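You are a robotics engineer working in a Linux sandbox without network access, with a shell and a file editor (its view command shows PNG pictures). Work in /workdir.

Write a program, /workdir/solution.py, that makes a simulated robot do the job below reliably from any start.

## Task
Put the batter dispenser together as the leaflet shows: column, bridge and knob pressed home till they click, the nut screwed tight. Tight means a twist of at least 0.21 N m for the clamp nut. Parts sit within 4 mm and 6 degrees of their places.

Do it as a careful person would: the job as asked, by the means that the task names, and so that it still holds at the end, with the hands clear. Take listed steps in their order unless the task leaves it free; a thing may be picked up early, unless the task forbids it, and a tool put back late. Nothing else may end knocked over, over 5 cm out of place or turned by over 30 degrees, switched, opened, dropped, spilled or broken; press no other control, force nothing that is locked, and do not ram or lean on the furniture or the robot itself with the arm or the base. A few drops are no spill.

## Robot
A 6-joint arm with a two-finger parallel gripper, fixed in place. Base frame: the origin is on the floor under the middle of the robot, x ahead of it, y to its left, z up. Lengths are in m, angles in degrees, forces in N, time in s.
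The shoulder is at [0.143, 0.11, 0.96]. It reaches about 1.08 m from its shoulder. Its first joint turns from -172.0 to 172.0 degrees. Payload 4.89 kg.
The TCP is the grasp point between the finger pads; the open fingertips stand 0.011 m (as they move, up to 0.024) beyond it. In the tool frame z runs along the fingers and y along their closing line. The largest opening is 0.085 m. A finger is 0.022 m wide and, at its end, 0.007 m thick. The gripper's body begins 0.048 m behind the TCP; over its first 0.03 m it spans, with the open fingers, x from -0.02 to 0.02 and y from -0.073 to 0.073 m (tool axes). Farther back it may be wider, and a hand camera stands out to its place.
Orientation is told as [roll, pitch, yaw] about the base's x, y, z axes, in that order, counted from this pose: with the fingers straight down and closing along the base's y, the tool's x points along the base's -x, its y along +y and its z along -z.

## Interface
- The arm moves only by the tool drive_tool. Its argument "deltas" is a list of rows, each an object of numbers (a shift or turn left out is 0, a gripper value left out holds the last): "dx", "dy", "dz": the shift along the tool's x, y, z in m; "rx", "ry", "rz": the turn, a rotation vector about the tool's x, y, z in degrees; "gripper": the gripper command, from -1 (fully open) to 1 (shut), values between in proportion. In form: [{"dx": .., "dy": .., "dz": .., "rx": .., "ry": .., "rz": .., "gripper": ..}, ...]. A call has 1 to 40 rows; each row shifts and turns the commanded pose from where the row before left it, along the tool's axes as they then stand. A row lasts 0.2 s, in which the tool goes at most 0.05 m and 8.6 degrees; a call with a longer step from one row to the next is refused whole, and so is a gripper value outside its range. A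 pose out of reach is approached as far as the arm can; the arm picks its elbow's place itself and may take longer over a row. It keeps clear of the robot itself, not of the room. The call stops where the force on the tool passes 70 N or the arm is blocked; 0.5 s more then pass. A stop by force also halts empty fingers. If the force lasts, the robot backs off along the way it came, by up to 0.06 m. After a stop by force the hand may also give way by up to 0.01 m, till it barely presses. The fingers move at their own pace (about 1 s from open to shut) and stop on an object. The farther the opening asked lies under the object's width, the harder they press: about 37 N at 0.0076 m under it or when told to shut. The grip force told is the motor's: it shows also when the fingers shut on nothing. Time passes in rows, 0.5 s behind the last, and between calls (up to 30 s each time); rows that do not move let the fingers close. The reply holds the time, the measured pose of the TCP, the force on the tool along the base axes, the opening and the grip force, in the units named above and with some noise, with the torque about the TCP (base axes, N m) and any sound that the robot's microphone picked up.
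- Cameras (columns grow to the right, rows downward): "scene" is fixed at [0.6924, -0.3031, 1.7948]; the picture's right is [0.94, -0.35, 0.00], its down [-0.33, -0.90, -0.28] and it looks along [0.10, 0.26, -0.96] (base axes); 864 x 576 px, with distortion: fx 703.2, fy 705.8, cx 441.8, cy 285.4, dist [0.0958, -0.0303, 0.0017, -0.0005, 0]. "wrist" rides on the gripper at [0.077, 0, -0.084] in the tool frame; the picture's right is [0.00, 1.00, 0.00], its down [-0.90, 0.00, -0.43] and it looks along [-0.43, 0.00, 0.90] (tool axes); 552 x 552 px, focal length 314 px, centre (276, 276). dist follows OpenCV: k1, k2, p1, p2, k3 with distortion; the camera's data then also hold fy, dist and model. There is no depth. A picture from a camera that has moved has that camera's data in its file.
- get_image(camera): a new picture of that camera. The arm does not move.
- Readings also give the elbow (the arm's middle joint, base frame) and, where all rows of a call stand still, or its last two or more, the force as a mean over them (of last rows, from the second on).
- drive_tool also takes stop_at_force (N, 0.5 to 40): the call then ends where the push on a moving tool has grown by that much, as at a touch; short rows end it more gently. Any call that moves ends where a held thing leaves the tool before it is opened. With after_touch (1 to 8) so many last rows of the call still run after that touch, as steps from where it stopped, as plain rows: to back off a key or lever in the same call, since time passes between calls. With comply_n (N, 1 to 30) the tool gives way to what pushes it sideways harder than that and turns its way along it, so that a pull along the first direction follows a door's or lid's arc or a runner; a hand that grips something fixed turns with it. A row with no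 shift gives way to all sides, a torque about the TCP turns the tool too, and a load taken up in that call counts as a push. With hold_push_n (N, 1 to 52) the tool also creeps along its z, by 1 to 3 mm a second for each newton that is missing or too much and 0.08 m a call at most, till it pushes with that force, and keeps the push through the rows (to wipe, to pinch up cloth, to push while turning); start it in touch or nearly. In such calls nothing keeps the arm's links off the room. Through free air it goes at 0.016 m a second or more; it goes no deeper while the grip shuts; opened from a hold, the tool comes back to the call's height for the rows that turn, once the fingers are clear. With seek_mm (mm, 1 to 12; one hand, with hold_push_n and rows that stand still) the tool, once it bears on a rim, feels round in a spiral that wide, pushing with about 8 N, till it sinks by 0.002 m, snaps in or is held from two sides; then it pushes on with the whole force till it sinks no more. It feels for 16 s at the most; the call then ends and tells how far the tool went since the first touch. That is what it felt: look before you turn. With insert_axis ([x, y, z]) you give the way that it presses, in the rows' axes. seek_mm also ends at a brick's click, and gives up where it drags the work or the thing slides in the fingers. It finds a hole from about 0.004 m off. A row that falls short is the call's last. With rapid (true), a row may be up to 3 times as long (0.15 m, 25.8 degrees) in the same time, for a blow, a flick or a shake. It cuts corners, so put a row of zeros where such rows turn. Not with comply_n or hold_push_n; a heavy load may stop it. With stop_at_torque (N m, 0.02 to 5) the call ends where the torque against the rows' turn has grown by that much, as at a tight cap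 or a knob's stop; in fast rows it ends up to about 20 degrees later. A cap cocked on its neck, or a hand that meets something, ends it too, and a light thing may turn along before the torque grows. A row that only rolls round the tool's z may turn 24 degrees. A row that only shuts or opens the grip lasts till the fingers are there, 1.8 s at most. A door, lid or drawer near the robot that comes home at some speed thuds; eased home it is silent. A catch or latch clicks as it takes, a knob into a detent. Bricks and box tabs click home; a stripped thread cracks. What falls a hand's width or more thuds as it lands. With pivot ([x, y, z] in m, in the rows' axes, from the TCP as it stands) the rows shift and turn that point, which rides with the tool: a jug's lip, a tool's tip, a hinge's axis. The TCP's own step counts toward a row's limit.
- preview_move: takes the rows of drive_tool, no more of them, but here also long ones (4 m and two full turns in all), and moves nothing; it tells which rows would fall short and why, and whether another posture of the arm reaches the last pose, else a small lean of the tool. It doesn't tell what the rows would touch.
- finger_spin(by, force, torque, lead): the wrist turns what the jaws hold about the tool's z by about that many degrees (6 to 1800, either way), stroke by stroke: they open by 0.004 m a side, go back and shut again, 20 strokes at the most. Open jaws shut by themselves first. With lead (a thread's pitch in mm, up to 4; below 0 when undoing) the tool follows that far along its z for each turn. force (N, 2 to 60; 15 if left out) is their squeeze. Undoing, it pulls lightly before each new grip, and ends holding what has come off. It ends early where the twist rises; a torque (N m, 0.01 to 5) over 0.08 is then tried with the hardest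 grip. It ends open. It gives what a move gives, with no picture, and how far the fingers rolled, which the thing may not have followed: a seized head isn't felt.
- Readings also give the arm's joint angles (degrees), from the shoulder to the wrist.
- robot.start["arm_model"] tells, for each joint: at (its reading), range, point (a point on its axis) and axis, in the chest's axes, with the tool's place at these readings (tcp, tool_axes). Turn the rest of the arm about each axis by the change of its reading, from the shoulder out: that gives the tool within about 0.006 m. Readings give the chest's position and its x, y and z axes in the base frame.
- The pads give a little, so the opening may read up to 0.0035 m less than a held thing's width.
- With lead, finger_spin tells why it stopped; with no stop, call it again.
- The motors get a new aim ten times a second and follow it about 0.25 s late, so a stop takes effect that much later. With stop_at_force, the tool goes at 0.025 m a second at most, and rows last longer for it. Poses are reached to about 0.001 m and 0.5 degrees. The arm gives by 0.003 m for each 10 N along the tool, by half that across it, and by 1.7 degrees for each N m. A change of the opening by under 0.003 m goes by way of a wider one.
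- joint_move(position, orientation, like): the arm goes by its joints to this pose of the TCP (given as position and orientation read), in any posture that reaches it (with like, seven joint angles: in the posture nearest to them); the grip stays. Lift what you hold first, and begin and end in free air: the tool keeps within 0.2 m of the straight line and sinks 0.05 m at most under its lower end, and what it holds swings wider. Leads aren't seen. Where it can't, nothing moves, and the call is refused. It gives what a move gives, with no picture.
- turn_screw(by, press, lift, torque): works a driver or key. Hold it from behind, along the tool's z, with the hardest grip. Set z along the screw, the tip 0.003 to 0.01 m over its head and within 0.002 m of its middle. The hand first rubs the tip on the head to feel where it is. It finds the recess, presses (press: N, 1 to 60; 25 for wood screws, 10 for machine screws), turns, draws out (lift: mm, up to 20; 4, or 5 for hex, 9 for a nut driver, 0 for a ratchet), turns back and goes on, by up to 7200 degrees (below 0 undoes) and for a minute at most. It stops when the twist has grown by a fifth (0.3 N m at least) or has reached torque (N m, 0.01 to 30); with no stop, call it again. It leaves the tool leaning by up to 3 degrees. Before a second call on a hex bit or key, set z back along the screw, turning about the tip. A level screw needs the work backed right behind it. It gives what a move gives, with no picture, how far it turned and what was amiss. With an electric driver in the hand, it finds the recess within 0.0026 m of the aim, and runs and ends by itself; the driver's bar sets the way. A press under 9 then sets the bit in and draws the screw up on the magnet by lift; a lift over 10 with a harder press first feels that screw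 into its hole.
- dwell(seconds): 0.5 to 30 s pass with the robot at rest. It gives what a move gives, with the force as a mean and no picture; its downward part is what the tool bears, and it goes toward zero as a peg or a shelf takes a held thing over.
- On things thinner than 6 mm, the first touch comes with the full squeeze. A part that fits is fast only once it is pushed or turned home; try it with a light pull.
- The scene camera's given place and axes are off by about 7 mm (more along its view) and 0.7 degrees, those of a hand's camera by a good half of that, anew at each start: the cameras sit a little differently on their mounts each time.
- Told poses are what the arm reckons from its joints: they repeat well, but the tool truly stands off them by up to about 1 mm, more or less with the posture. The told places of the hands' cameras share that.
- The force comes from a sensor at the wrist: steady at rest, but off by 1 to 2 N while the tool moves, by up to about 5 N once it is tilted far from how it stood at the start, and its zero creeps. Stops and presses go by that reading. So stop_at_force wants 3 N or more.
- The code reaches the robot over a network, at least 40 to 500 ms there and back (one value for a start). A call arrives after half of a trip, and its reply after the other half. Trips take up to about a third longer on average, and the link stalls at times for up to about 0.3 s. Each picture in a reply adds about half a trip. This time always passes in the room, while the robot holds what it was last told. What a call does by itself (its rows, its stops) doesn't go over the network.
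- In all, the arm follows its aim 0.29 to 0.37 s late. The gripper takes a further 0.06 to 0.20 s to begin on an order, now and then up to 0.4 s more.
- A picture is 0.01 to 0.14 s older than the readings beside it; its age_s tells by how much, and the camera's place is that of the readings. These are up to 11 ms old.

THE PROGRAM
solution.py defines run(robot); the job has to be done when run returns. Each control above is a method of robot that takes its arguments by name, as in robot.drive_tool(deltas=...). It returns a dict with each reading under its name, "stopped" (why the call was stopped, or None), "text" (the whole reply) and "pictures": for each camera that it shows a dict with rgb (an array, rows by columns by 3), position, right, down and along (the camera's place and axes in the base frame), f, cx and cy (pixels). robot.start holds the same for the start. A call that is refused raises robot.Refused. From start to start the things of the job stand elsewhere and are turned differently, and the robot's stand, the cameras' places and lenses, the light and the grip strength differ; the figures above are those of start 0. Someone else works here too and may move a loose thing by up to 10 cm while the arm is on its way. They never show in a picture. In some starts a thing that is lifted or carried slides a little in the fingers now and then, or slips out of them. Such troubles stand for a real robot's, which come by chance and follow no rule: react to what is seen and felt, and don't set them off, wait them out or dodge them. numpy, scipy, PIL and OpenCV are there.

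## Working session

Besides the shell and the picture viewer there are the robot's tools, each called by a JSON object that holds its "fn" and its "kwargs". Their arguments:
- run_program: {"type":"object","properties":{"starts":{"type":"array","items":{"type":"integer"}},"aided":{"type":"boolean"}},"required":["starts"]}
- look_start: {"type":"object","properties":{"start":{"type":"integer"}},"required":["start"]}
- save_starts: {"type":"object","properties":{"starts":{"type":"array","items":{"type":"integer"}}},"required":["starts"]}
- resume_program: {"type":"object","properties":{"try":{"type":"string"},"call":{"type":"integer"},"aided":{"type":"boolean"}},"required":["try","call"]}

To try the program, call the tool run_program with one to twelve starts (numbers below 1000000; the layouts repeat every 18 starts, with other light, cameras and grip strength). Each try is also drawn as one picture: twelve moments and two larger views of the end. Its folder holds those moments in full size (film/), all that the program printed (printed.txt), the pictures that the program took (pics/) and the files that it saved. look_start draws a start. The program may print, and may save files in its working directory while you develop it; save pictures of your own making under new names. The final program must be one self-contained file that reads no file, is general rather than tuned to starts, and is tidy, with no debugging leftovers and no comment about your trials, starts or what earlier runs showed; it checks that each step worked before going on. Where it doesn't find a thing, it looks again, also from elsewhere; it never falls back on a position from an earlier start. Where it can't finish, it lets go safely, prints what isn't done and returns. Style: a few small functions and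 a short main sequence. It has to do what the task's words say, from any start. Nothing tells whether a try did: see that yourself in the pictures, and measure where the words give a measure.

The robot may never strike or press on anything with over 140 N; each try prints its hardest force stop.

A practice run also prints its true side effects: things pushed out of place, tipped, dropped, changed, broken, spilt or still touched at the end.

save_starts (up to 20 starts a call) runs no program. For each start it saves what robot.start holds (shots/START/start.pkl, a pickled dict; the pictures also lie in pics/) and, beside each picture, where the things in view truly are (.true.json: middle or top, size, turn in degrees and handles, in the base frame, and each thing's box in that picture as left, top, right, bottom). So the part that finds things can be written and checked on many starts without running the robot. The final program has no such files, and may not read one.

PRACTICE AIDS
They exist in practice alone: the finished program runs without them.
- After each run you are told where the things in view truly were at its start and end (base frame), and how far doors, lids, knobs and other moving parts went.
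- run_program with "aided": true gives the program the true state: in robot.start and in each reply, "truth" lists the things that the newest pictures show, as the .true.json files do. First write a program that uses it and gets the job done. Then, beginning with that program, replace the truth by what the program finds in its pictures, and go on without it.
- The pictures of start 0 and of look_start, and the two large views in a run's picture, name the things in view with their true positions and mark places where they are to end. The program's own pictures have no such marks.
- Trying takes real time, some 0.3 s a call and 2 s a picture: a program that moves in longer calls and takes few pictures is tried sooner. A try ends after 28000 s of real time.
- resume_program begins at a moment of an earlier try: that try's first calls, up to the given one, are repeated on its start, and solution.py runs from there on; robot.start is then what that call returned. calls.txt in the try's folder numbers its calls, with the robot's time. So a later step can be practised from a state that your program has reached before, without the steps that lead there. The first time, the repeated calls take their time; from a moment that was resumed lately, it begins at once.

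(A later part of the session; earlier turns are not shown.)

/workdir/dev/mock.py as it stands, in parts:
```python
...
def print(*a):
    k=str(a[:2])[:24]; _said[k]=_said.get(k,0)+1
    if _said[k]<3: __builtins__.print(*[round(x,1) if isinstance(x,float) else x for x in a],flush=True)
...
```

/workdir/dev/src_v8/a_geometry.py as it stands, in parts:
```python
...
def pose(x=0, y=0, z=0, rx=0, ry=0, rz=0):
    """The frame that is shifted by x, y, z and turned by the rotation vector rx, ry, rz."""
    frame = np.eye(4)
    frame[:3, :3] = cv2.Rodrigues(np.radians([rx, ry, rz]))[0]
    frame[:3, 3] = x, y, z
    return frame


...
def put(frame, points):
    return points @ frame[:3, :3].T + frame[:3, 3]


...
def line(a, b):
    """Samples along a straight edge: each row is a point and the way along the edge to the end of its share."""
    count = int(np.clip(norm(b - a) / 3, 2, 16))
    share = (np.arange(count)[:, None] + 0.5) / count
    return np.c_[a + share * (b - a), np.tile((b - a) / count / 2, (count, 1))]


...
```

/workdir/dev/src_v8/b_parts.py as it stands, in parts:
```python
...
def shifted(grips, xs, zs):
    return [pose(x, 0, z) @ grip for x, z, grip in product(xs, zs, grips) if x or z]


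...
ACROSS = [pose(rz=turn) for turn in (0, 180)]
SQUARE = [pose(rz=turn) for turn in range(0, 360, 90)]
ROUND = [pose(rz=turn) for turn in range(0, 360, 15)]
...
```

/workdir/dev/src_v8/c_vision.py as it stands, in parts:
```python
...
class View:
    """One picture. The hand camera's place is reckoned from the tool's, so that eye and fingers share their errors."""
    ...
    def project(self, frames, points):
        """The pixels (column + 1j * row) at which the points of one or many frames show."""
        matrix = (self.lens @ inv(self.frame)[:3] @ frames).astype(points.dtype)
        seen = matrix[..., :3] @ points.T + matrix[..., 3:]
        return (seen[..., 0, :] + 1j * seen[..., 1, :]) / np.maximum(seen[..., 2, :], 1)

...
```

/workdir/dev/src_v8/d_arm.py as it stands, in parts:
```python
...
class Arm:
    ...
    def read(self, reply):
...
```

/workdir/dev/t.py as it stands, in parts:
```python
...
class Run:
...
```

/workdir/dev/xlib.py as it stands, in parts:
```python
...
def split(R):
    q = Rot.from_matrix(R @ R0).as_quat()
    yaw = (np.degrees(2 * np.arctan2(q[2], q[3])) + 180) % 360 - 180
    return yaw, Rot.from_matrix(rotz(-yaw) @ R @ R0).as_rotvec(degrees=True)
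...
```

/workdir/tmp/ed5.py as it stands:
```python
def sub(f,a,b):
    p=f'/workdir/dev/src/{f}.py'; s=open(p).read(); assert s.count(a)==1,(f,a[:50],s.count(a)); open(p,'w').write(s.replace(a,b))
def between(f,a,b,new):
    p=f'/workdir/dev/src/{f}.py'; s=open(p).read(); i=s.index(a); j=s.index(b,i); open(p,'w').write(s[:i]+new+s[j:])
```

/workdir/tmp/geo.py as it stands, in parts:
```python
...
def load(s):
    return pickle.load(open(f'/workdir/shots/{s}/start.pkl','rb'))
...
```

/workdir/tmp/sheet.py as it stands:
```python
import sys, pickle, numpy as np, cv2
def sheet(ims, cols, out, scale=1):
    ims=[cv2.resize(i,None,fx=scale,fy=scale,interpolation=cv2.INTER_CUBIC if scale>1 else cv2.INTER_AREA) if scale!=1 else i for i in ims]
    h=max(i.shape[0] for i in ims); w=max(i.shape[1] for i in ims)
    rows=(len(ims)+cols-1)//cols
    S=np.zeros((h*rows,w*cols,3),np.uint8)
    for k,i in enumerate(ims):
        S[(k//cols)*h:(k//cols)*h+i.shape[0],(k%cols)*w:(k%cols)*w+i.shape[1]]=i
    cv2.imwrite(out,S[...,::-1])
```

{"fn": "run_program", "kwargs": {"starts": [212,213,214,215,216,217,218,219,220,221,222,223]}}

```text
start 212: the program ran to its end; ended at 1347 s after 479 calls; force stops 0; side effects: none; picture: runs/029_start212/film.png
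truly, at the start (base frame, m): drip pan middle [0.718, 0.095, 0.757], turned -45.0 degrees; drip grate middle [0.795, 0.018, 0.761], turned -45.0 degrees; ring arm middle [0.523, 0.145, 0.762], turned -28.0 degrees; batter hopper middle [0.885, -0.08, 0.801], turned -45.0 degrees; plunger rod middle [0.657, 0.156, 0.822], turned -45.0 degrees; return spring middle [0.848, -0.254, 0.758], turned 130.0 degrees; stand column middle [0.616, 0.197, 0.833], turned -45.0 degrees; clamp nut middle [0.624, -0.045, 0.748], turned 59.0 degrees; guide bridge middle [0.715, -0.021, 0.759], turned -45.0 degrees; plunger knob middle [0.763, -0.166, 0.755], turned 31.0 degrees; folded yellow t-shirt middle [0.625, 0.456, 0.771], turned -44.0 degrees; folded yellow t-shirt middle [0.63, 0.466, 0.75], turned -46.0 degrees; drip needle middle [0.391, 0.571, 0.792], turned 135.0 degrees; coffee flask middle [0.489, 0.6, 0.776], turned -45.0 degrees; grounds cup middle [0.551, 0.661, 0.774], turned -45.0 degrees; cork funnel middle [0.421, 0.654, 0.748], turned 135.0 degrees
truly, at the end (base frame, m): drip pan middle [0.883, 0.121, 0.763], turned -45.0 degrees; drip grate middle [0.883, 0.121, 0.771], turned -45.0 degrees; ring arm middle [0.854, 0.149, 0.888], turned -46.0 degrees; batter hopper middle [0.895, 0.107, 0.919], turned -44.0 degrees; plunger rod middle [0.882, 0.12, 0.942], turned -165.0 degrees; return spring middle [0.882, 0.12, 0.951], turned 130.0 degrees; stand column middle [0.817, 0.187, 0.831], turned -46.0 degrees; clamp nut middle [0.817, 0.187, 0.908], turned 39.0 degrees; guide bridge middle [0.882, 0.12, 0.975], turned -45.0 degrees; plunger knob middle [0.882, 0.12, 1.015], turned -45.0 degrees
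The nut took 0.30 N m.

start 213: the program ran to its end; ended at 1418 s after 484 calls; force stops 0; side effects: none; picture: runs/029_start213/film.png
truly, at the start (base frame, m): drip pan middle [0.753, -0.011, 0.757], turned -45.0 degrees; drip grate middle [0.831, -0.088, 0.761], turned -45.0 degrees; ring arm middle [0.548, 0.035, 0.763], turned -68.0 degrees; batter hopper middle [0.92, -0.187, 0.801], turned -45.0 degrees; plunger rod middle [0.692, 0.05, 0.822], turned -45.0 degrees; return spring middle [0.801, -0.265, 0.758], turned -91.0 degrees; stand column middle [0.651, 0.091, 0.833], turned -45.0 degrees; clamp nut middle [0.683, -0.163, 0.748], turned -32.0 degrees; guide bridge middle [0.75, -0.127, 0.759], turned -45.0 degrees; plunger knob middle [0.85, -0.315, 0.755], turned -136.0 degrees
truly, at the end (base frame, m): drip pan middle [0.919, 0.015, 0.763], turned -45.0 degrees; drip grate middle [0.919, 0.015, 0.771], turned -45.0 degrees; ring arm middle [0.89, 0.043, 0.888], turned -45.0 degrees; batter hopper middle [0.931, 0.002, 0.919], turned -45.0 degrees; plunger rod middle [0.918, 0.014, 0.942], turned -169.0 degrees; return spring middle [0.917, 0.014, 0.951], turned -94.0 degrees; stand column middle [0.852, 0.081, 0.831], turned -45.0 degrees; clamp nut middle [0.852, 0.081, 0.908], turned -53.0 degrees; guide bridge middle [0.918, 0.014, 0.975], turned -45.0 degrees; plunger knob middle [0.918, 0.014, 1.015], turned 105.0 degrees
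The nut took 0.31 N m.

start 214: the program ran to its end; ended at 1412 s after 482 calls; force stops 0; side effects: none; picture: runs/029_start214/film.png
truly, at the start (base frame, m): drip pan middle [0.682, -0.011, 0.757], turned -45.0 degrees; drip grate middle [0.76, -0.088, 0.761], turned -45.0 degrees; ring arm middle [0.48, 0.131, 0.756], turned 138.0 degrees; batter hopper middle [0.85, -0.187, 0.801], turned -45.0 degrees; plunger rod middle [0.622, 0.05, 0.822], turned -45.0 degrees; return spring middle [0.73, -0.277, 0.758], turned 89.0 degrees; stand column middle [0.581, 0.091, 0.833], turned -45.0 degrees; clamp nut middle [0.687, -0.237, 0.748], turned 82.0 degrees; guide bridge middle [0.68, -0.127, 0.759], turned -45.0 degrees; plunger knob middle [0.942, -0.3, 0.755], turned -134.0 degrees; draining board middle [0.704, -0.088, 0.755], turned -45.0 degrees
truly, at the end (base frame, m): drip pan middle [0.849, 0.015, 0.763], turned -45.0 degrees; drip grate middle [0.848, 0.015, 0.771], turned -45.0 degrees; ring arm middle [0.819, 0.044, 0.888], turned -45.0 degrees; batter hopper middle [0.862, 0.002, 0.919], turned -44.0 degrees; plunger rod middle [0.849, 0.014, 0.942], turned -47.0 degrees; return spring middle [0.849, 0.014, 0.951], turned 77.0 degrees; stand column middle [0.781, 0.081, 0.831], turned -45.0 degrees; clamp nut middle [0.781, 0.081, 0.908], turned 61.0 degrees; guide bridge middle [0.849, 0.014, 0.975], turned -46.0 degrees; plunger knob middle [0.849, 0.014, 1.015], turned -134.0 degrees
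The nut took 0.31 N m.
Trying again: the bridge slipped out of the fingers.

start 215: the program ran to its end; ended at 1255 s after 483 calls; force stops 0; side effects: none; picture: runs/029_start215/film.png
truly, at the start (base frame, m): drip pan middle [0.788, 0.166, 0.757], turned -45.0 degrees; drip grate middle [0.866, 0.088, 0.761], turned -45.0 degrees; ring arm middle [0.665, 0.171, 0.77], turned -45.0 degrees; batter hopper middle [0.956, -0.01, 0.801], turned -45.0 degrees; plunger rod middle [0.728, 0.227, 0.822], turned -45.0 degrees; return spring middle [0.764, -0.028, 0.758], turned 70.0 degrees; stand column middle [0.687, 0.268, 0.833], turned -45.0 degrees; clamp nut middle [0.864, -0.128, 0.748], turned 163.0 degrees; guide bridge middle [0.786, 0.05, 0.759], turned -45.0 degrees; plunger knob middle [0.952, -0.208, 0.755], turned -23.0 degrees; draining board middle [0.81, 0.088, 0.755], turned -45.0 degrees
truly, at the end (base frame, m): drip pan middle [0.954, 0.191, 0.763], turned 135.0 degrees; drip grate middle [0.955, 0.191, 0.771], turned -45.0 degrees; ring arm middle [0.925, 0.22, 0.888], turned -45.0 degrees; batter hopper middle [0.966, 0.178, 0.919], turned -45.0 degrees; plunger rod middle [0.954, 0.191, 0.942], turned -45.0 degrees; return spring middle [0.955, 0.191, 0.951], turned 86.0 degrees; stand column middle [0.888, 0.258, 0.831], turned -45.0 degrees; clamp nut middle [0.888, 0.258, 0.908], turned 69.0 degrees; guide bridge middle [0.953, 0.191, 0.975], turned -45.0 degrees; plunger knob middle [0.954, 0.191, 1.015], turned -24.0 degrees
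The nut took 0.31 N m.

start 216: the program ran to its end; ended at 1105 s after 252 calls; force stops 0; side effects: none; picture: runs/029_start216/film.png
truly, at the start (base frame, m): drip pan middle [0.682, -0.011, 0.757], turned -45.0 degrees; drip grate middle [0.76, -0.088, 0.761], turned -45.0 degrees; ring arm middle [0.552, -0.036, 0.772], turned 143.0 degrees; batter hopper middle [0.85, -0.187, 0.801], turned -45.0 degrees; plunger rod middle [0.622, 0.05, 0.822], turned -45.0 degrees; return spring middle [0.722, -0.285, 0.758], turned -42.0 degrees; stand column middle [0.581, 0.091, 0.833], turned -45.0 degrees; clamp nut middle [0.984, -0.278, 0.748], turned 8.0 degrees; guide bridge middle [0.68, -0.127, 0.759], turned -45.0 degrees; plunger knob middle [0.928, -0.354, 0.755], turned -45.0 degrees; draining board middle [0.704, -0.088, 0.755], turned -45.0 degrees
truly, at the end (base frame, m): drip pan middle [0.745, -0.004, 0.755], turned -47.0 degrees; drip grate middle [0.753, -0.098, 0.761], turned -30.0 degrees; ring arm middle [0.552, -0.036, 0.772], turned 143.0 degrees; batter hopper middle [0.79, -0.195, 0.801], turned -47.0 degrees; plunger rod middle [0.622, 0.05, 0.822], turned -45.0 degrees; return spring middle [0.722, -0.285, 0.758], turned -42.0 degrees; stand column middle [0.581, 0.091, 0.833], turned -45.0 degrees; clamp nut middle [0.984, -0.278, 0.748], turned 8.0 degrees; guide bridge middle [0.68, -0.127, 0.759], turned -45.0 degrees; plunger knob middle [0.928, -0.354, 0.755], turned -45.0 degrees; dispenser base middle [0.827, 0.035, 0.761], turned -45.0 degrees; draining board middle [0.704, -0.088, 0.755], turned -45.0 degrees; folded yellow t-shirt middle [0.59, 0.35, 0.771], turned -44.0 degrees
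Trying again: the pan slipped out of the fingers.
Trying again: the pan slipped out of the fingers.
Trying again: there is no way to grip the pan where it was seen.
Trying again: there is no way to grip the pan where it was seen.
Trying again: there is no way to grip the pan where it was seen.
Trying again: there is no way to grip the pan where it was seen.
Trying again: there is no way to grip the pan where it was seen.
Trying again: there is no way to grip the pan where it was seen.
Trying again: there is no way to grip the pan where it was seen.
Not done: the pan can't be brought to its seat. Still loose: pan, grate, column, arm, nut, hopper, rod, spring, bridge, knob.

start 217: the program ran to its end; ended at 1151 s after 451 calls; force stops 0; side effects: none; picture: runs/029_start217/film.png
truly, at the start (base frame, m): drip pan middle [0.753, 0.131, 0.757], turned -45.0 degrees; drip grate middle [0.831, 0.053, 0.761], turned -45.0 degrees; ring arm middle [0.562, 0.297, 0.752], turned 104.0 degrees; batter hopper middle [0.92, -0.045, 0.801], turned -45.0 degrees; plunger rod middle [0.692, 0.192, 0.822], turned -45.0 degrees; return spring middle [0.701, -0.03, 0.758], turned 107.0 degrees; stand column middle [0.651, 0.233, 0.833], turned -45.0 degrees; clamp nut middle [1.066, -0.156, 0.748], turned 60.0 degrees; guide bridge middle [0.75, 0.015, 0.759], turned -45.0 degrees; plunger knob middle [0.733, -0.067, 0.755], turned -141.0 degrees; draining board middle [0.774, 0.053, 0.755], turned -45.0 degrees; dispenser base middle [0.898, 0.177, 0.761], turned -45.0 degrees
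truly, at the end (base frame, m): drip pan middle [0.919, 0.156, 0.763], turned -45.0 degrees; drip grate middle [0.919, 0.156, 0.771], turned -45.0 degrees; ring arm middle [0.89, 0.185, 0.888], turned -45.0 degrees; batter hopper middle [0.932, 0.144, 0.919], turned -42.0 degrees; plunger rod middle [0.919, 0.156, 0.942], turned 154.0 degrees; return spring middle [0.919, 0.155, 0.951], turned 15.0 degrees; stand column middle [0.852, 0.223, 0.831], turned -45.0 degrees; clamp nut middle [0.852, 0.223, 0.908], turned 39.0 degrees; guide bridge middle [0.919, 0.156, 0.975], turned -45.0 degrees; plunger knob middle [0.919, 0.156, 1.015], turned 115.0 degrees
The nut took 0.33 N m.

start 218: the program ran to its end; ended at 1318 s after 478 calls; force stops 0; side effects: none; picture: runs/029_start218/film.png
truly, at the start (base frame, m): drip pan middle [0.753, -0.011, 0.757], turned -45.0 degrees; drip grate middle [0.831, -0.088, 0.761], turned -45.0 degrees; ring arm middle [0.589, 0.004, 0.77], turned 150.0 degrees; batter hopper middle [0.92, -0.187, 0.801], turned -45.0 degrees; plunger rod middle [0.692, 0.05, 0.822], turned -45.0 degrees; return spring middle [0.691, -0.162, 0.758], turned 107.0 degrees; stand column middle [0.651, 0.091, 0.833], turned -45.0 degrees; clamp nut middle [0.752, -0.217, 0.748], turned -45.0 degrees; guide bridge middle [0.75, -0.127, 0.759], turned -45.0 degrees; plunger knob middle [0.817, -0.293, 0.755], turned 157.0 degrees
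truly, at the end (base frame, m): drip pan middle [0.919, 0.015, 0.763], turned -45.0 degrees; drip grate middle [0.92, 0.015, 0.771], turned -45.0 degrees; ring arm middle [0.889, 0.043, 0.888], turned -46.0 degrees; batter hopper middle [0.93, 0.001, 0.919], turned -43.0 degrees; plunger rod middle [0.917, 0.014, 0.942], turned -164.0 degrees; return spring middle [0.917, 0.014, 0.951], turned 108.0 degrees; clamp nut middle [0.852, 0.081, 0.908], turned -65.0 degrees; guide bridge middle [0.917, 0.014, 0.975], turned -45.0 degrees; plunger knob middle [0.917, 0.014, 1.015], turned 22.0 degrees
The nut took 0.29 N m.

start 219: the program ran to its end; ended at 2989 s after 824 calls; force stops 0; side effects: none; picture: runs/029_start219/film.png
truly, at the start (base frame, m): drip pan middle [0.788, -0.046, 0.757], turned -45.0 degrees; drip grate middle [0.866, -0.124, 0.761], turned -45.0 degrees; ring arm middle [0.64, -0.044, 0.77], turned -19.0 degrees; batter hopper middle [0.956, -0.222, 0.801], turned -45.0 degrees; plunger rod middle [0.728, 0.015, 0.822], turned -45.0 degrees; return spring middle [1.001, -0.374, 0.758], turned 110.0 degrees; stand column middle [0.687, 0.056, 0.833], turned -45.0 degrees; clamp nut middle [0.95, -0.416, 0.748], turned 32.0 degrees; guide bridge middle [0.786, -0.162, 0.759], turned -45.0 degrees; plunger knob middle [0.693, -0.171, 0.755], turned 98.0 degrees; drip needle middle [0.462, 0.429, 0.792], turned 135.0 degrees; drip needle middle [0.422, 0.469, 0.792], turned 135.0 degrees; coffee flask middle [0.56, 0.458, 0.776], turned -45.0 degrees; folded yellow t-shirt middle [0.696, 0.315, 0.771], turned -44.0 degrees; folded yellow t-shirt middle [0.7, 0.325, 0.75], turned -46.0 degrees; cork funnel middle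 [0.491, 0.513, 0.748], turned 135.0 degrees
truly, at the end (base frame, m): drip pan middle [0.954, -0.021, 0.763], turned -44.0 degrees; drip grate middle [0.954, -0.021, 0.771], turned -45.0 degrees; ring arm middle [0.925, 0.008, 0.888], turned -45.0 degrees; batter hopper middle [0.967, -0.033, 0.919], turned -45.0 degrees; plunger rod middle [0.955, -0.021, 0.942], turned -180.0 degrees; return spring middle [0.997, -0.367, 0.749], turned 73.0 degrees; stand column middle [0.888, 0.046, 0.831], turned -45.0 degrees; clamp nut middle [0.888, 0.046, 0.908], turned 11.0 degrees; guide bridge middle [0.786, -0.162, 0.759], turned -45.0 degrees; plunger knob middle [0.693, -0.171, 0.755], turned 98.0 degrees; draining board middle [0.81, -0.124, 0.755], turned -45.0 degrees; dispenser base middle [0.933, 0.0, 0.761], turned -45.0 degrees
The nut took 0.32 N m.
Trying again: the spring slipped out of the fingers.
Trying again: the spring slipped out of the fingers.
Trying again: there is no way to grip the spring where it was seen.
Trying again: there is no way to grip the spring where it was seen.
Trying again: there is no place to look from.
Trying again: the spring isn't where it was seen.
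Trying again: there is no way to grip the spring where it was seen.
Trying again: the spring isn't where it was seen.
Trying again: there is no way to grip the spring where it was seen.
Not done: the spring can't be brought to its seat. Still loose: spring, bridge, knob.

start 220: the program ran to its end; ended at 1165 s after 452 calls; force stops 0; side effects: none; picture: runs/029_start220/film.png
truly, at the start (base frame, m): drip pan middle [0.788, 0.166, 0.757], turned -45.0 degrees; drip grate middle [0.866, 0.088, 0.761], turned -45.0 degrees; ring arm middle [0.621, 0.211, 0.766], turned -51.0 degrees; batter hopper middle [0.956, -0.01, 0.801], turned -45.0 degrees; plunger rod middle [0.728, 0.227, 0.822], turned -45.0 degrees; return spring middle [0.762, -0.02, 0.758], turned 99.0 degrees; stand column middle [0.687, 0.268, 0.833], turned -45.0 degrees; clamp nut middle [0.718, 0.015, 0.748], turned 26.0 degrees; guide bridge middle [0.786, 0.05, 0.759], turned -45.0 degrees; plunger knob middle [0.888, -0.165, 0.755], turned -164.0 degrees; draining board middle [0.81, 0.088, 0.755], turned -45.0 degrees
truly, at the end (base frame, m): drip pan middle [0.955, 0.191, 0.763], turned 135.0 degrees; drip grate middle [0.955, 0.191, 0.771], turned -45.0 degrees; ring arm middle [0.925, 0.22, 0.888], turned -45.0 degrees; batter hopper middle [0.966, 0.178, 0.919], turned -46.0 degrees; plunger rod middle [0.953, 0.192, 0.942], turned 179.0 degrees; return spring middle [0.953, 0.191, 0.951], turned 99.0 degrees; stand column middle [0.887, 0.258, 0.831], turned -45.0 degrees; clamp nut middle [0.887, 0.258, 0.908], turned -69.0 degrees; guide bridge middle [0.953, 0.191, 0.975], turned -45.0 degrees; plunger knob middle [0.953, 0.192, 1.015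], turned -162.0 degrees
The nut took 0.33 N m.

start 221: the program ran to its end; ended at 1895 s after 605 calls; force stops 0; side effects: none; picture: runs/029_start221/film.png
truly, at the start (base frame, m): drip pan middle [0.612, 0.06, 0.757], turned -45.0 degrees; drip grate middle [0.689, -0.018, 0.761], turned -45.0 degrees; ring arm middle [0.573, 0.21, 0.752], turned -40.0 degrees; batter hopper middle [0.779, -0.116, 0.801], turned -45.0 degrees; plunger rod middle [0.551, 0.121, 0.822], turned -45.0 degrees; return spring middle [0.69, -0.251, 0.758], turned -55.0 degrees; stand column middle [0.51, 0.162, 0.833], turned -45.0 degrees; clamp nut middle [0.706, -0.164, 0.756], turned 135.0 degrees; guide bridge middle [0.609, -0.056, 0.759], turned -45.0 degrees; plunger knob middle [0.51, -0.065, 0.755], turned -138.0 degrees; draining board middle [0.633, -0.018, 0.755], turned -45.0 degrees; dispenser base middle [0.757, 0.106, 0.761], turned -45.0 degrees
truly, at the end (base frame, m): drip pan middle [0.778, 0.086, 0.763], turned -45.0 degrees; drip grate middle [0.78, 0.085, 0.771], turned -45.0 degrees; ring arm middle [0.748, 0.114, 0.888], turned -45.0 degrees; batter hopper middle [0.79, 0.072, 0.919], turned -46.0 degrees; plunger rod middle [0.778, 0.085, 0.942], turned -55.0 degrees; return spring middle [0.777, 0.084, 0.951], turned -54.0 degrees; stand column middle [0.711, 0.152, 0.831], turned -45.0 degrees; clamp nut middle [0.711, 0.152, 0.908], turned 123.0 degrees; guide bridge middle [0.778, 0.085, 0.975], turned -45.0 degrees; plunger knob middle [0.778, 0.085, 1.015], turned -138.0 degrees
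Trying again: the column slipped out of the fingers.
Trying again: the column doesn't go onto its seat.
Trying again: the column slipped out of the fingers.
Trying again: the nut slipped out of the fingers.
The nut took 0.33 N m.

start 222: the program ran to its end; ended at 1310 s after 293 calls; force stops 0; side effects: none; picture: runs/029_start222/film.png
truly, at the start (base frame, m): drip pan middle [0.647, 0.095, 0.757], turned -45.0 degrees; drip grate middle [0.725, 0.018, 0.761], turned -45.0 degrees; ring arm middle [0.496, 0.112, 0.773], turned -39.0 degrees; batter hopper middle [0.814, -0.08, 0.801], turned -45.0 degrees; plunger rod middle [0.586, 0.156, 0.822], turned -45.0 degrees; return spring middle [0.937, -0.186, 0.758], turned -137.0 degrees; stand column middle [0.545, 0.197, 0.833], turned -45.0 degrees; clamp nut middle [0.741, -0.129, 0.756], turned 135.0 degrees; guide bridge middle [0.644, -0.021, 0.759], turned -45.0 degrees; plunger knob middle [0.91, -0.287, 0.755], turned -124.0 degrees; folded yellow t-shirt middle [0.555, 0.456, 0.771], turned -44.0 degrees; folded yellow t-shirt middle [0.559, 0.466, 0.75], turned -46.0 degrees; drip needle middle [0.32, 0.571, 0.792], turned 135.0 degrees; draining board middle [0.668, 0.018, 0.755], turned -45.0 degrees; coffee flask middle [0.419, 0.6, 0.776], turned -45.0 degrees; drip needle middle [0.281, 0.61, 0.792], turned 135.0 degrees
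truly, at the end (base frame, m): drip pan middle [0.813, 0.12, 0.763], turned -45.0 degrees; drip grate middle [0.894, 0.236, 0.753], turned -45.0 degrees; ring arm middle [0.496, 0.112, 0.773], turned -39.0 degrees; batter hopper middle [0.814, -0.08, 0.801], turned -45.0 degrees; return spring middle [0.937, -0.186, 0.758], turned -137.0 degrees; stand column middle [0.545, 0.197, 0.833], turned -45.0 degrees; clamp nut middle [0.741, -0.129, 0.756], turned 135.0 degrees; guide bridge middle [0.644, -0.021, 0.759], turned -45.0 degrees; plunger knob middle [0.91, -0.287, 0.755], turned -124.0 degrees; dispenser base middle [0.792, 0.141, 0.761], turned -45.0 degrees; draining board middle [0.668, 0.018, 0.755], turned -45.0 degrees; leaflet middle [1.173, 0.246, 0.873], turned -50.0 degrees; leaflet middle [0.857, 0.602, 0.873], turned -45.0 degrees; folded yellow t-shirt middle [0.555, 0.456, 0.771], turned -44.0 degrees; folded yellow t-shirt middle [0.559, 0.466, 0.75], turned -46.0 degrees
Trying again: the grate slipped out of the fingers.
Trying again: there is no way to grip the grate where it was seen.
Trying again: there is no way to grip the grate where it was seen.
Trying again: there is no way to grip the grate where it was seen.
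Trying again: there is no way to grip the grate where it was seen.
Trying again: there is no way to grip the grate where it was seen.
Trying again: there is no way to grip the grate where it was seen.
Trying again: there is no way to grip the grate where it was seen.
Trying again: there is no way to grip the grate where it was seen.
Not done: the grate can't be brought to its seat. Still loose: grate, column, arm, nut, hopper, rod, spring, bridge, knob.

start 223: the program ran to its end; ended at 1098 s after 451 calls; force stops 0; side effects: none; picture: runs/029_start223/film.png
truly, at the start (base frame, m): drip pan middle [0.647, 0.025, 0.757], turned -45.0 degrees; drip grate middle [0.725, -0.053, 0.761], turned -45.0 degrees; ring arm middle [0.454, 0.089, 0.763], turned -22.0 degrees; batter hopper middle [0.814, -0.151, 0.801], turned -45.0 degrees; plunger rod middle [0.586, 0.086, 0.822], turned -45.0 degrees; return spring middle [0.837, -0.28, 0.758], turned 12.0 degrees; stand column middle [0.545, 0.127, 0.833], turned -45.0 degrees; clamp nut middle [0.709, -0.261, 0.748], turned -113.0 degrees; guide bridge middle [0.644, -0.091, 0.759], turned -45.0 degrees; plunger knob middle [0.749, -0.299, 0.755], turned 34.0 degrees
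truly, at the end (base frame, m): drip pan middle [0.813, 0.049, 0.763], turned -45.0 degrees; drip grate middle [0.813, 0.049, 0.771], turned -45.0 degrees; ring arm middle [0.784, 0.079, 0.888], turned -45.0 degrees; batter hopper middle [0.824, 0.037, 0.919], turned -45.0 degrees; plunger rod middle [0.812, 0.05, 0.942], turned -44.0 degrees; return spring middle [0.811, 0.05, 0.951], turned 11.0 degrees; stand column middle [0.746, 0.117, 0.831], turned -45.0 degrees; clamp nut middle [0.746, 0.117, 0.908], turned -130.0 degrees; guide bridge middle [0.812, 0.049, 0.975], turned -45.0 degrees; plunger knob middle [0.812, 0.05, 1.015], turned 34.0 degrees
The nut took 0.29 N m.
```

```bash
cd /workdir; python - <<'E'
import glob, cv2, numpy as np, re
def pics(r): return sorted(glob.glob(f'runs/{r}/pics/*_wrist.png'), key=lambda p:int(re.findall(r'(\d+)_wrist',p)[0]))
rows=[]
for r,idx in (('029_start216',(-1,-2,-3,-4)),('029_start219',(-1,-2,-3,-4)),('029_start222',(-1,-2,-3,-4))):
    p=pics(r); print(r,len(p))
    rows.append(np.hstack([cv2.putText(cv2.resize(cv2.imread(p[i]),(450,450)),r[-3:]+' '+p[i].split('/')[-1],(5,20),0,0.6,(0,255,255),2) for i in idx]))
cv2.imwrite('tmp/a.png',np.vstack(rows))
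E
cat runs/029_start216/pics/$(ls runs/029_start216/pics | grep json | tail -1) | head -c 600; cat tmp/p4.py; cat tmp/h4.py
```

```text
029_start216 99
029_start219 255
029_start222 114
{"position": [0.6665, -0.0023, 0.9611], "right": [0.0076, 1.0, 0.0062], "down": [0.9036, -0.0096, 0.4285], "along": [0.4285, 0.0024, -0.9036], "f": 314.0, "cx": 276.0, "cy": 276.0, "age_s": 0.046}import sys; sys.path.insert(0,'/workdir/tmp')
from h1 import *
def case(x):
    r,name,p=x.split(':'); R=Run(r); e=[e for e in R.log if e['kind']=='seen' and e['name']==name and e['pics'][-1]==int(p)][-1]
    a=Fake(e); a.places[name]=e['frame']; DEV['arm']=a; out=[x]; t0=time.time()
    for _ in range(4):
        out.append(f't{tilt(a.places[name]):.0f}')
        try: tool,spare=plan(a,name)
        except Trouble: out.append('NO GRIP'); break
        out.append(f'lean{tilt(a.places[name]@tool@DOWN):.0f} at {tool[:3,3].round()}')
        if spare is None: out.append(f'-> seat lean{tilt(seats(a,name)[0]@tool@DOWN):.0f}'); break
        a.places[name]=spare
    return ' '.join(out)+f' {time.time()-t0:.0f}s'
if __name__=='__main__':
    from multiprocessing import Pool
    with Pool(2) as p:
        for o in p.imap(case,sys.argv[1:]): print(o,flush=True)
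# replay the survey after a real slip-out: h4.py RUN:name
import sys; sys.path.insert(0,'/workdir/tmp')
from h1 import *
def case(x):
    r,name=x.split(':'); R=Run(r); S=[e for e in R.log if e['kind']=='survey']; k=list(PARTS).index(name)
    e=[e for e in S[1:] if len(e['built'])==k+1][0]; e=dict(e,name=name); a=Fake(e); a.first_views=[R.view(i) for i in S[0]['pics'][-4:]]; DEV['arm']=a; DEV['truth']={}; t0=time.time()
    V=[R.view(i) for i in e['pics']]; sp=ground(a,name); n=possible(a,name,sp,a.places[name],V).mean()
    ok=search(a,name,V); L=DEV['log'][-1]; t=e['truth'][name]
    return f"{x} share {n:.2f} {ok} {L['score']:.2f} {err(name,L['frame'],t)} true uv {put(inv(a.places['board']),np.array(t['centre'])*1000).round()} {time.time()-t0:.0f}s"
if __name__=='__main__':
    from multiprocessing import Pool
    with Pool(2) as p:
        for o in p.imap(case,sys.argv[1:]): print(o,flush=True)
```

View /workdir/tmp/a.png

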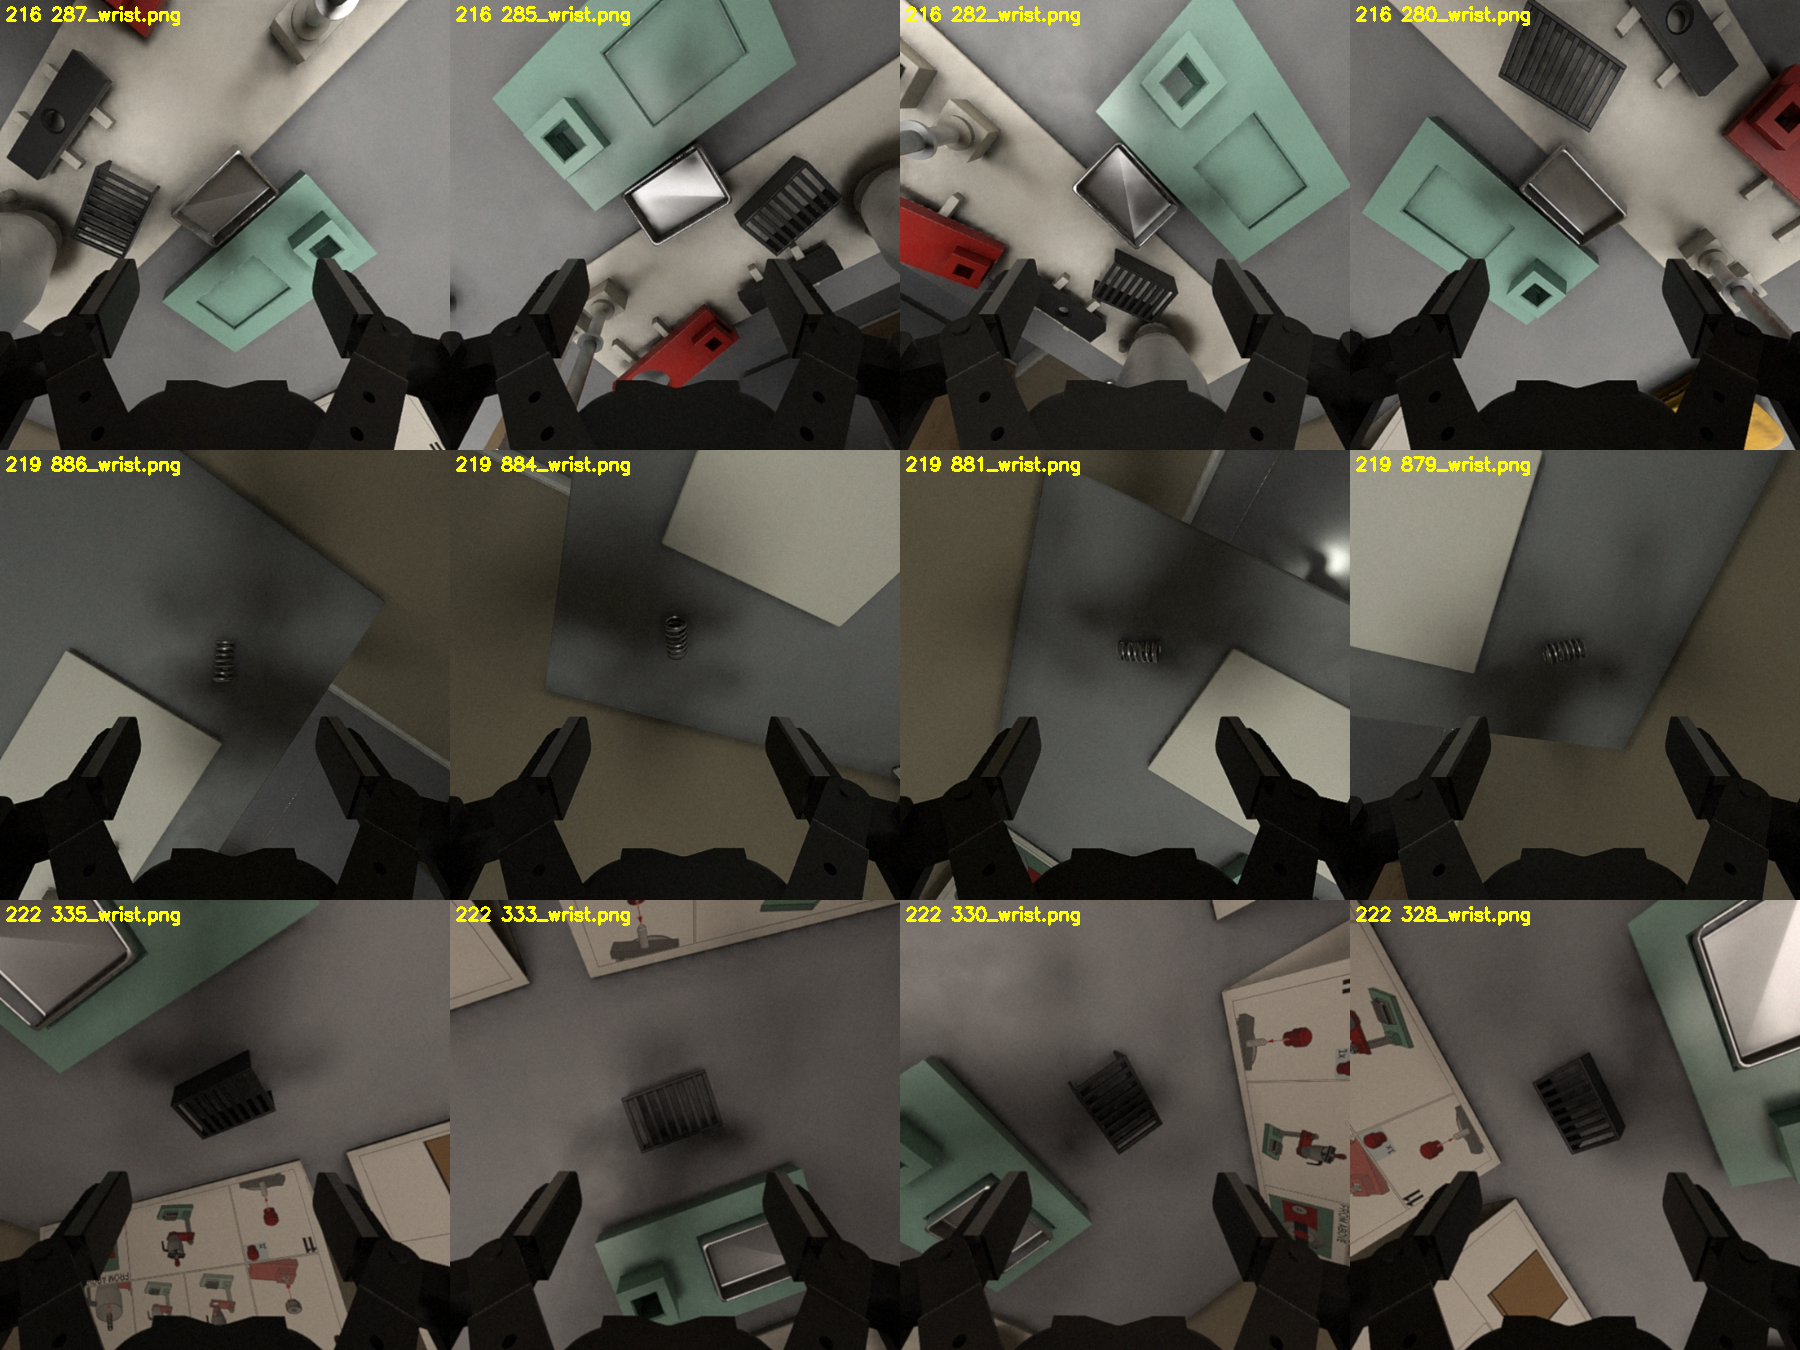

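```bash
cd /workdir && python - <<'E'
import glob, json, numpy as np
seen=set()
for f in sorted(glob.glob('shots/*/pics/*scene*.true.json')):
    T=json.load(open(f)); T=T if isinstance(T,list) else T.get('things',T)
    b=[t for t in T if t['name']=='draining board']
    if not b: continue
    c=np.array(b[0]['centre'])*1000
    for t in T:
        if t['name']=='leaflet':
            d=np.array(t['centre'])*1000-c
            print(f.split('/')[1],round((d[0]-d[1])/2**.5),round((d[0]+d[1])/2**.5),{k:v for k,v in t.items() if k in('size','yaw','tilt','foot_top_z')})
E
grep -n "\.width\|width" dev/src/[dfgz]_*.py | cut -c1-170; sed -n 1,30p tmp/h1.py | cut -c1-200
```

```text
dev/src/d_arm.py:114:            if self.held and (self.opening < PARTS[self.held].width - 3.5 or "left the tool" in str(self.reply["stopped"])):
dev/src/f_plan.py:7:def grasp(grip, width, band, lean):
dev/src/f_plan.py:12:    return grip @ pose(z=height, ry=lean) @ DOWN @ pose(z=inset - fingertip(width))
dev/src/f_plan.py:18:    corners = grid((-11, 11), (0, -part.width / 2 - SLACK, part.width / 2 + SLACK), [fingertip(part.width)])
dev/src/f_plan.py:21:        tool = frame @ grasp(grip, part.width, part.band, 7 * round(np.degrees(np.arctan2(x, z)) / 7) + lean)
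dev/src/f_plan.py:31:def room(tool, width, rise, own, others):
dev/src/f_plan.py:33:    shut, wide = skin(hand(width)), skin(hand(width + SLACK))
dev/src/f_plan.py:81:    width, shape, others = PARTS[name].width, SHAPES[name], arm.things(name)
dev/src/f_plan.py:93:        here = room(start @ tool, width, LIFT, [(shape, start)], others)
dev/src/f_plan.py:97:                at_goal[key] = room(goal @ tool, width, rise, [(shape, goal)], others)
dev/src/f_plan.py:119:    options = [(min(room(tool, PARTS[arm.held].width, rise, [], arm.things()), 9), effort(arm.tool, tool), goal)
dev/src/g_job.py:19:        arm.grip(PARTS[name].width + SLACK)
dev/src/g_job.py:36:    if abs(arm.opening - PARTS[name].width) > 3:
dev/src/g_job.py:41:        let_go(arm, PARTS[name].width, arm.places[name])
dev/src/g_job.py:89:def let_go(arm, width, frame=None):
dev/src/g_job.py:94:    arm.grip(width + SLACK)
dev/src/g_job.py:104:            return let_go(arm, PARTS[arm.held].width, frame)
dev/src/g_job.py:122:            return let_go(arm, part.width, seat)
dev/src/g_job.py:168:                let_go(arm, PARTS[name].width)
dev/src/g_job.py:189:    width, others = PARTS["nut"].width, arm.things("nut")
dev/src/g_job.py:192:        tool = grasp(grip, width, (5.5, 18), side * lean)
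dev/src/g_job.py:194:        if all(room(frame, width, 8, [(SHAPES["nut"], nut)], others) > 0 for frame in frames[::-3]):
dev/src/g_job.py:200:    arm.grip(PARTS["nut"].width + 8)
dev/src/g_job.py:224:    width, nut = PARTS["nut"].width, arm.places["base"] @ NUT_SEAT
dev/src/g_job.py:228:    arm.grip(width + 8)
dev/src/g_job.py:233:            arm.grip(width - 4.5)
dev/src/g_job.py:244:    let_go(arm, width)
dev/src/g_job.py:252:    seat, width = arm.places["base"] @ PARTS["arm"].seat, 60
dev/src/g_job.py:254:        tool = seat @ grasp(pose(41.5) @ grip, width, (-4, 12), side * lean)
dev/src/g_job.py:255:        if room(tool, width, 8, [(SHAPES["arm"], seat)], arm.things("arm")) > 0:
dev/src/g_job.py:256:            arm.grip(width + SLACK)
dev/src/g_job.py:259:                arm.grip(width)
dev/src/g_job.py:262:            return let_go(arm, width)
dev/src/g_job.py:295:            let_go(arm, PARTS[arm.held].width, arm.tool @ arm.in_hand)
dev/src/z_dev.py:2:np.set_printoptions(suppress=True, precision=1, linewidth=170, floatmode="fixed")
# offline search on the drop dataset: h1.py CASE...   (CASE = start:name)
import os; os.environ['OMP_NUM_THREADS']='1'
import sys; sys.path.insert(0,'/workdir/dev')
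from t import *
import lib
cv2.setNumThreads(1)
class Fake(Arm):
    def __init__(s,e):
        s.places={k:f for k,f in e['places'].items() if k in SHAPES}; s.built=list(e['built']); s.upset={e['name']}; s.empty=[]; s.first_views=[]; s.held=None; s.in_hand=None; s.mount=e['mount']; s.to
def truthy(s,e,a):
    for k,t in e['truth'].items():
        if k in PARTS and k!=e['name']:
            c=np.array(t['centre'])*1000; mid=np.array(MIDDLE.get(k,SHAPES[k].middle)); p=f'/workdir/tmp/h/good_{s}_{k}.pkl'
            if k in a.places and norm(put(a.places[k],mid)-c)<2.5 and abs(tilt(a.places[k])-t['tilt'])<3: continue
            if os.path.exists(p): a.places[k]=pickle.load(open(p,'rb'))
            elif t['tilt']<12: a.places[k]=pose(*c,rz=t['yaw'])@pose(*-mid)
            else: a.places[k]=pose(*c,rz=t['yaw'])@pose(ry=t['tilt'])@pose(*-mid)
def err(name,f,t):
    mid=np.array(MIDDLE.get(name,SHAPES[name].middle)); d=put(f,mid)-np.array(t['centre'])*1000
    return f"d{norm(d):.0f} t{tilt(f):.0f}/{t['tilt']}"
def case(c):
    s,name=c.split(':'); R=Run('26_'+s); out=[c]; ims=[]
    far=[e for e in R.log if e['name']==name and e['kind']=='dropped'][0]; near=[e for e in R.log if e['name']==name and e['kind']=='near'][0]
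    a=Fake(far); truthy(s,near,a); a.first_views=[R.view(i) for i in [e for e in R.log if e['kind']=='survey'][0]['pics'][-4:]]; a.places[name]=far['frame']; DEV['arm']=a; DEV['truth']={}
    for e in (far,near):
        t0=time.time(); views=[R.view(i) for i in e['pics']]; t=e['truth'][name]
        if e is near:
            a.upset.add(name); c0=np.array(t['centre'])*1000
            if name not in a.places or norm(middle(name,a.places[name])-c0)>60: a.places[name]=pose(*(c0-SHAPES[name].middle+(20,20,0))); out.append('(reset)')
        ok=search(a,name,views); L=DEV['log'][-1]
```

```bash
cd /workdir && python - <<'E'
import glob, json, numpy as np, pickle, sys
sys.path[:0]=['dev']
from t import *
R=Run('24_22')
out=set()
for r in ('24_22','24_19'):
  R=Run(r); B=R.log[-1]['places']['board']
  for p in R.pics:
    for t in p['truth'] or []:
        if t['name']=='leaflet': out.add(str((put(inv(B),np.array(t['centre'])*1000).round(-0).tolist(),{k:v for k,v in t.items() if k in('size','yaw','tilt','foot_top_z')})))
print('\n'.join(out))
# unproject a 222 picture onto the bench
B=pose(668,18,740,rz=-45)
ims=[]
for n in (335,330):
    j=json.load(open(f'runs/029_start222/pics/{n}_wrist.json')); j['rgb']=cv2.imread(f'runs/029_start222/pics/{n}_wrist.png'); v=View(j)
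    u,w=np.meshgrid(np.arange(-300,300),np.arange(600,200,-1)); px=v.project(B,np.c_[u.ravel(),w.ravel(),0*u.ravel()].astype(float)).reshape(u.shape)
    im=cv2.remap(j['rgb'],px.real.astype('f'),px.imag.astype('f'),1)
    for k in (350,400,450): cv2.line(im,(0,600-k),(600,600-k),(0,255,255),1)
    ims.append(im)
cv2.imwrite('tmp/a.png',np.hstack(ims))
E
```

```text
([199.0, 495.0, 133.0], {'size': [0.42, 0.193, 0.265], 'yaw': -49.0, 'tilt': 0, 'foot_top_z': [0.74, 1.005]})
([175.0, 486.0, 133.0], {'size': [0.42, 0.193, 0.265], 'yaw': -44.0, 'tilt': 0, 'foot_top_z': [0.74, 1.005]})
([-282.0, 547.0, 133.0], {'size': [0.42, 0.193, 0.265], 'yaw': -45.0, 'tilt': 0, 'foot_top_z': [0.74, 1.005]})
([-281.0, 546.0, 133.0], {'size': [0.42, 0.193, 0.265], 'yaw': -45.0, 'tilt': 0, 'foot_top_z': [0.74, 1.005]})
```

View /workdir/tmp/a.png

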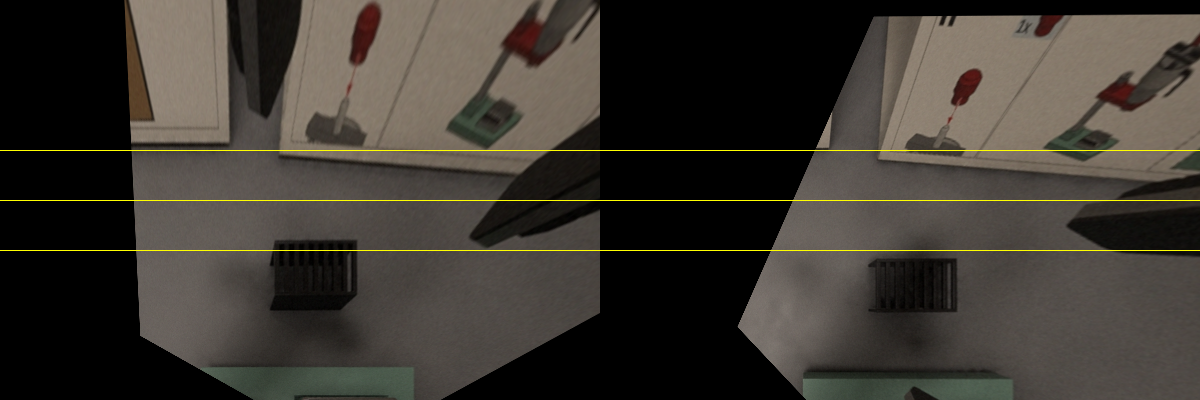

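```bash
cd /workdir && python - <<'E'
import glob, numpy as np, pickle
out={}
for r in sorted(glob.glob('runs/024_start*')+glob.glob('runs/021_start*')):
    d=pickle.load(open(r+'/log.pkl','rb')); B=d['log'][-1]['places']['board']
    for p in d['pics'][:30]:
        for t in p['truth'] or []:
            if t['name']=='leaflet':
                c=(np.linalg.inv(B)@np.r_[np.array(t['centre'])*1000,1])
                out[(int(r.split('start')[1])%18,c[0]>0)]=(round(c[0]),round(c[1]),t['yaw']+45,round(c[1]-t['size'][1]*500-210*abs(np.sin(np.radians(t['yaw']+45)))))
print(sorted(out.values(),key=lambda v:v[3]))
E
python - <<'E'
exec(open('/workdir/tmp/ed5.py').read())
between('b_parts','# Grips for where a fall','CLICKING =','''# Grips for where a fall has left no room for the usual ones; those from end to end come with their width and band.
MAKESHIFT = {"pan": shifted(ACROSS, (-22, 0, 22), (0, -8)), "grate": shifted(ACROSS, (-18, 0, 18), (0, -14)),
             "spring": shifted(ROUND, [0], (-7, -14)), "bridge": shifted(ACROSS, (-36, -24, -12, 12, 24, 36), [0])}
AXIAL = [roll @ pose(rx=side) for roll in ROUND[::3] for side in (-90, 90)]
ENDWISE = {"pan": (79, (8, 18), shifted(SQUARE[1::2], [0], (1, -6))), "nut": (16, (-11, 11), shifted(AXIAL, [0], [8])),
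           "spring": (36, (-9, 9), shifted(AXIAL, [0], [18])), "knob": (30, (-11, 11), shifted(AXIAL, [0], [15]))}
''')
print(open('/workdir/dev/src/b_parts.py').read().split('# Grips for where')[1][:900])
E
```

```text
[(197, 488, -4.0, 377), (176, 501, -7.0, 379), (170, 504, 7.0, 382), (199, 495, -4.0, 384), (175, 486, 1.0, 386), (199, 486, 1.0, 386), (197, 499, -2.0, 396), (176, 514, 6.0, 396), (181, 498, 1.0, 398), (193, 517, -6.0, 399), (160, 505, -2.0, 401), (197, 519, -5.0, 404), (194, 524, -3.0, 416), (167, 512, 0.0, 416), (168, 528, -4.0, 417), (180, 527, -3.0, 419), (202, 542, 1.0, 442), (186, 546, 0.0, 449)]
 a fall has left no room for the usual ones; those from end to end come with their width and band.
MAKESHIFT = {"pan": shifted(ACROSS, (-22, 0, 22), (0, -8)), "grate": shifted(ACROSS, (-18, 0, 18), (0, -14)),
             "spring": shifted(ROUND, [0], (-7, -14)), "bridge": shifted(ACROSS, (-36, -24, -12, 12, 24, 36), [0])}
AXIAL = [roll @ pose(rx=side) for roll in ROUND[::3] for side in (-90, 90)]
ENDWISE = {"pan": (79, (8, 18), shifted(SQUARE[1::2], [0], (1, -6))), "nut": (16, (-11, 11), shifted(AXIAL, [0], [8])),
           "spring": (36, (-9, 9), shifted(AXIAL, [0], [18])), "knob": (30, (-11, 11), shifted(AXIAL, [0], [15]))}
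CLICKING = ("column", "bridge", "knob")
NUT_SEAT = pose(-65, 0, 160)

# Where a guiding part meets the next one, and how a part may lie after a fall.
MOUTHS = {"pan": (0, 0, 18), "column": (0, 0, 160), "arm": (41.5, 0, 12), "hopper": (0, 0, 24), "rod": (0, 0, 140)
```

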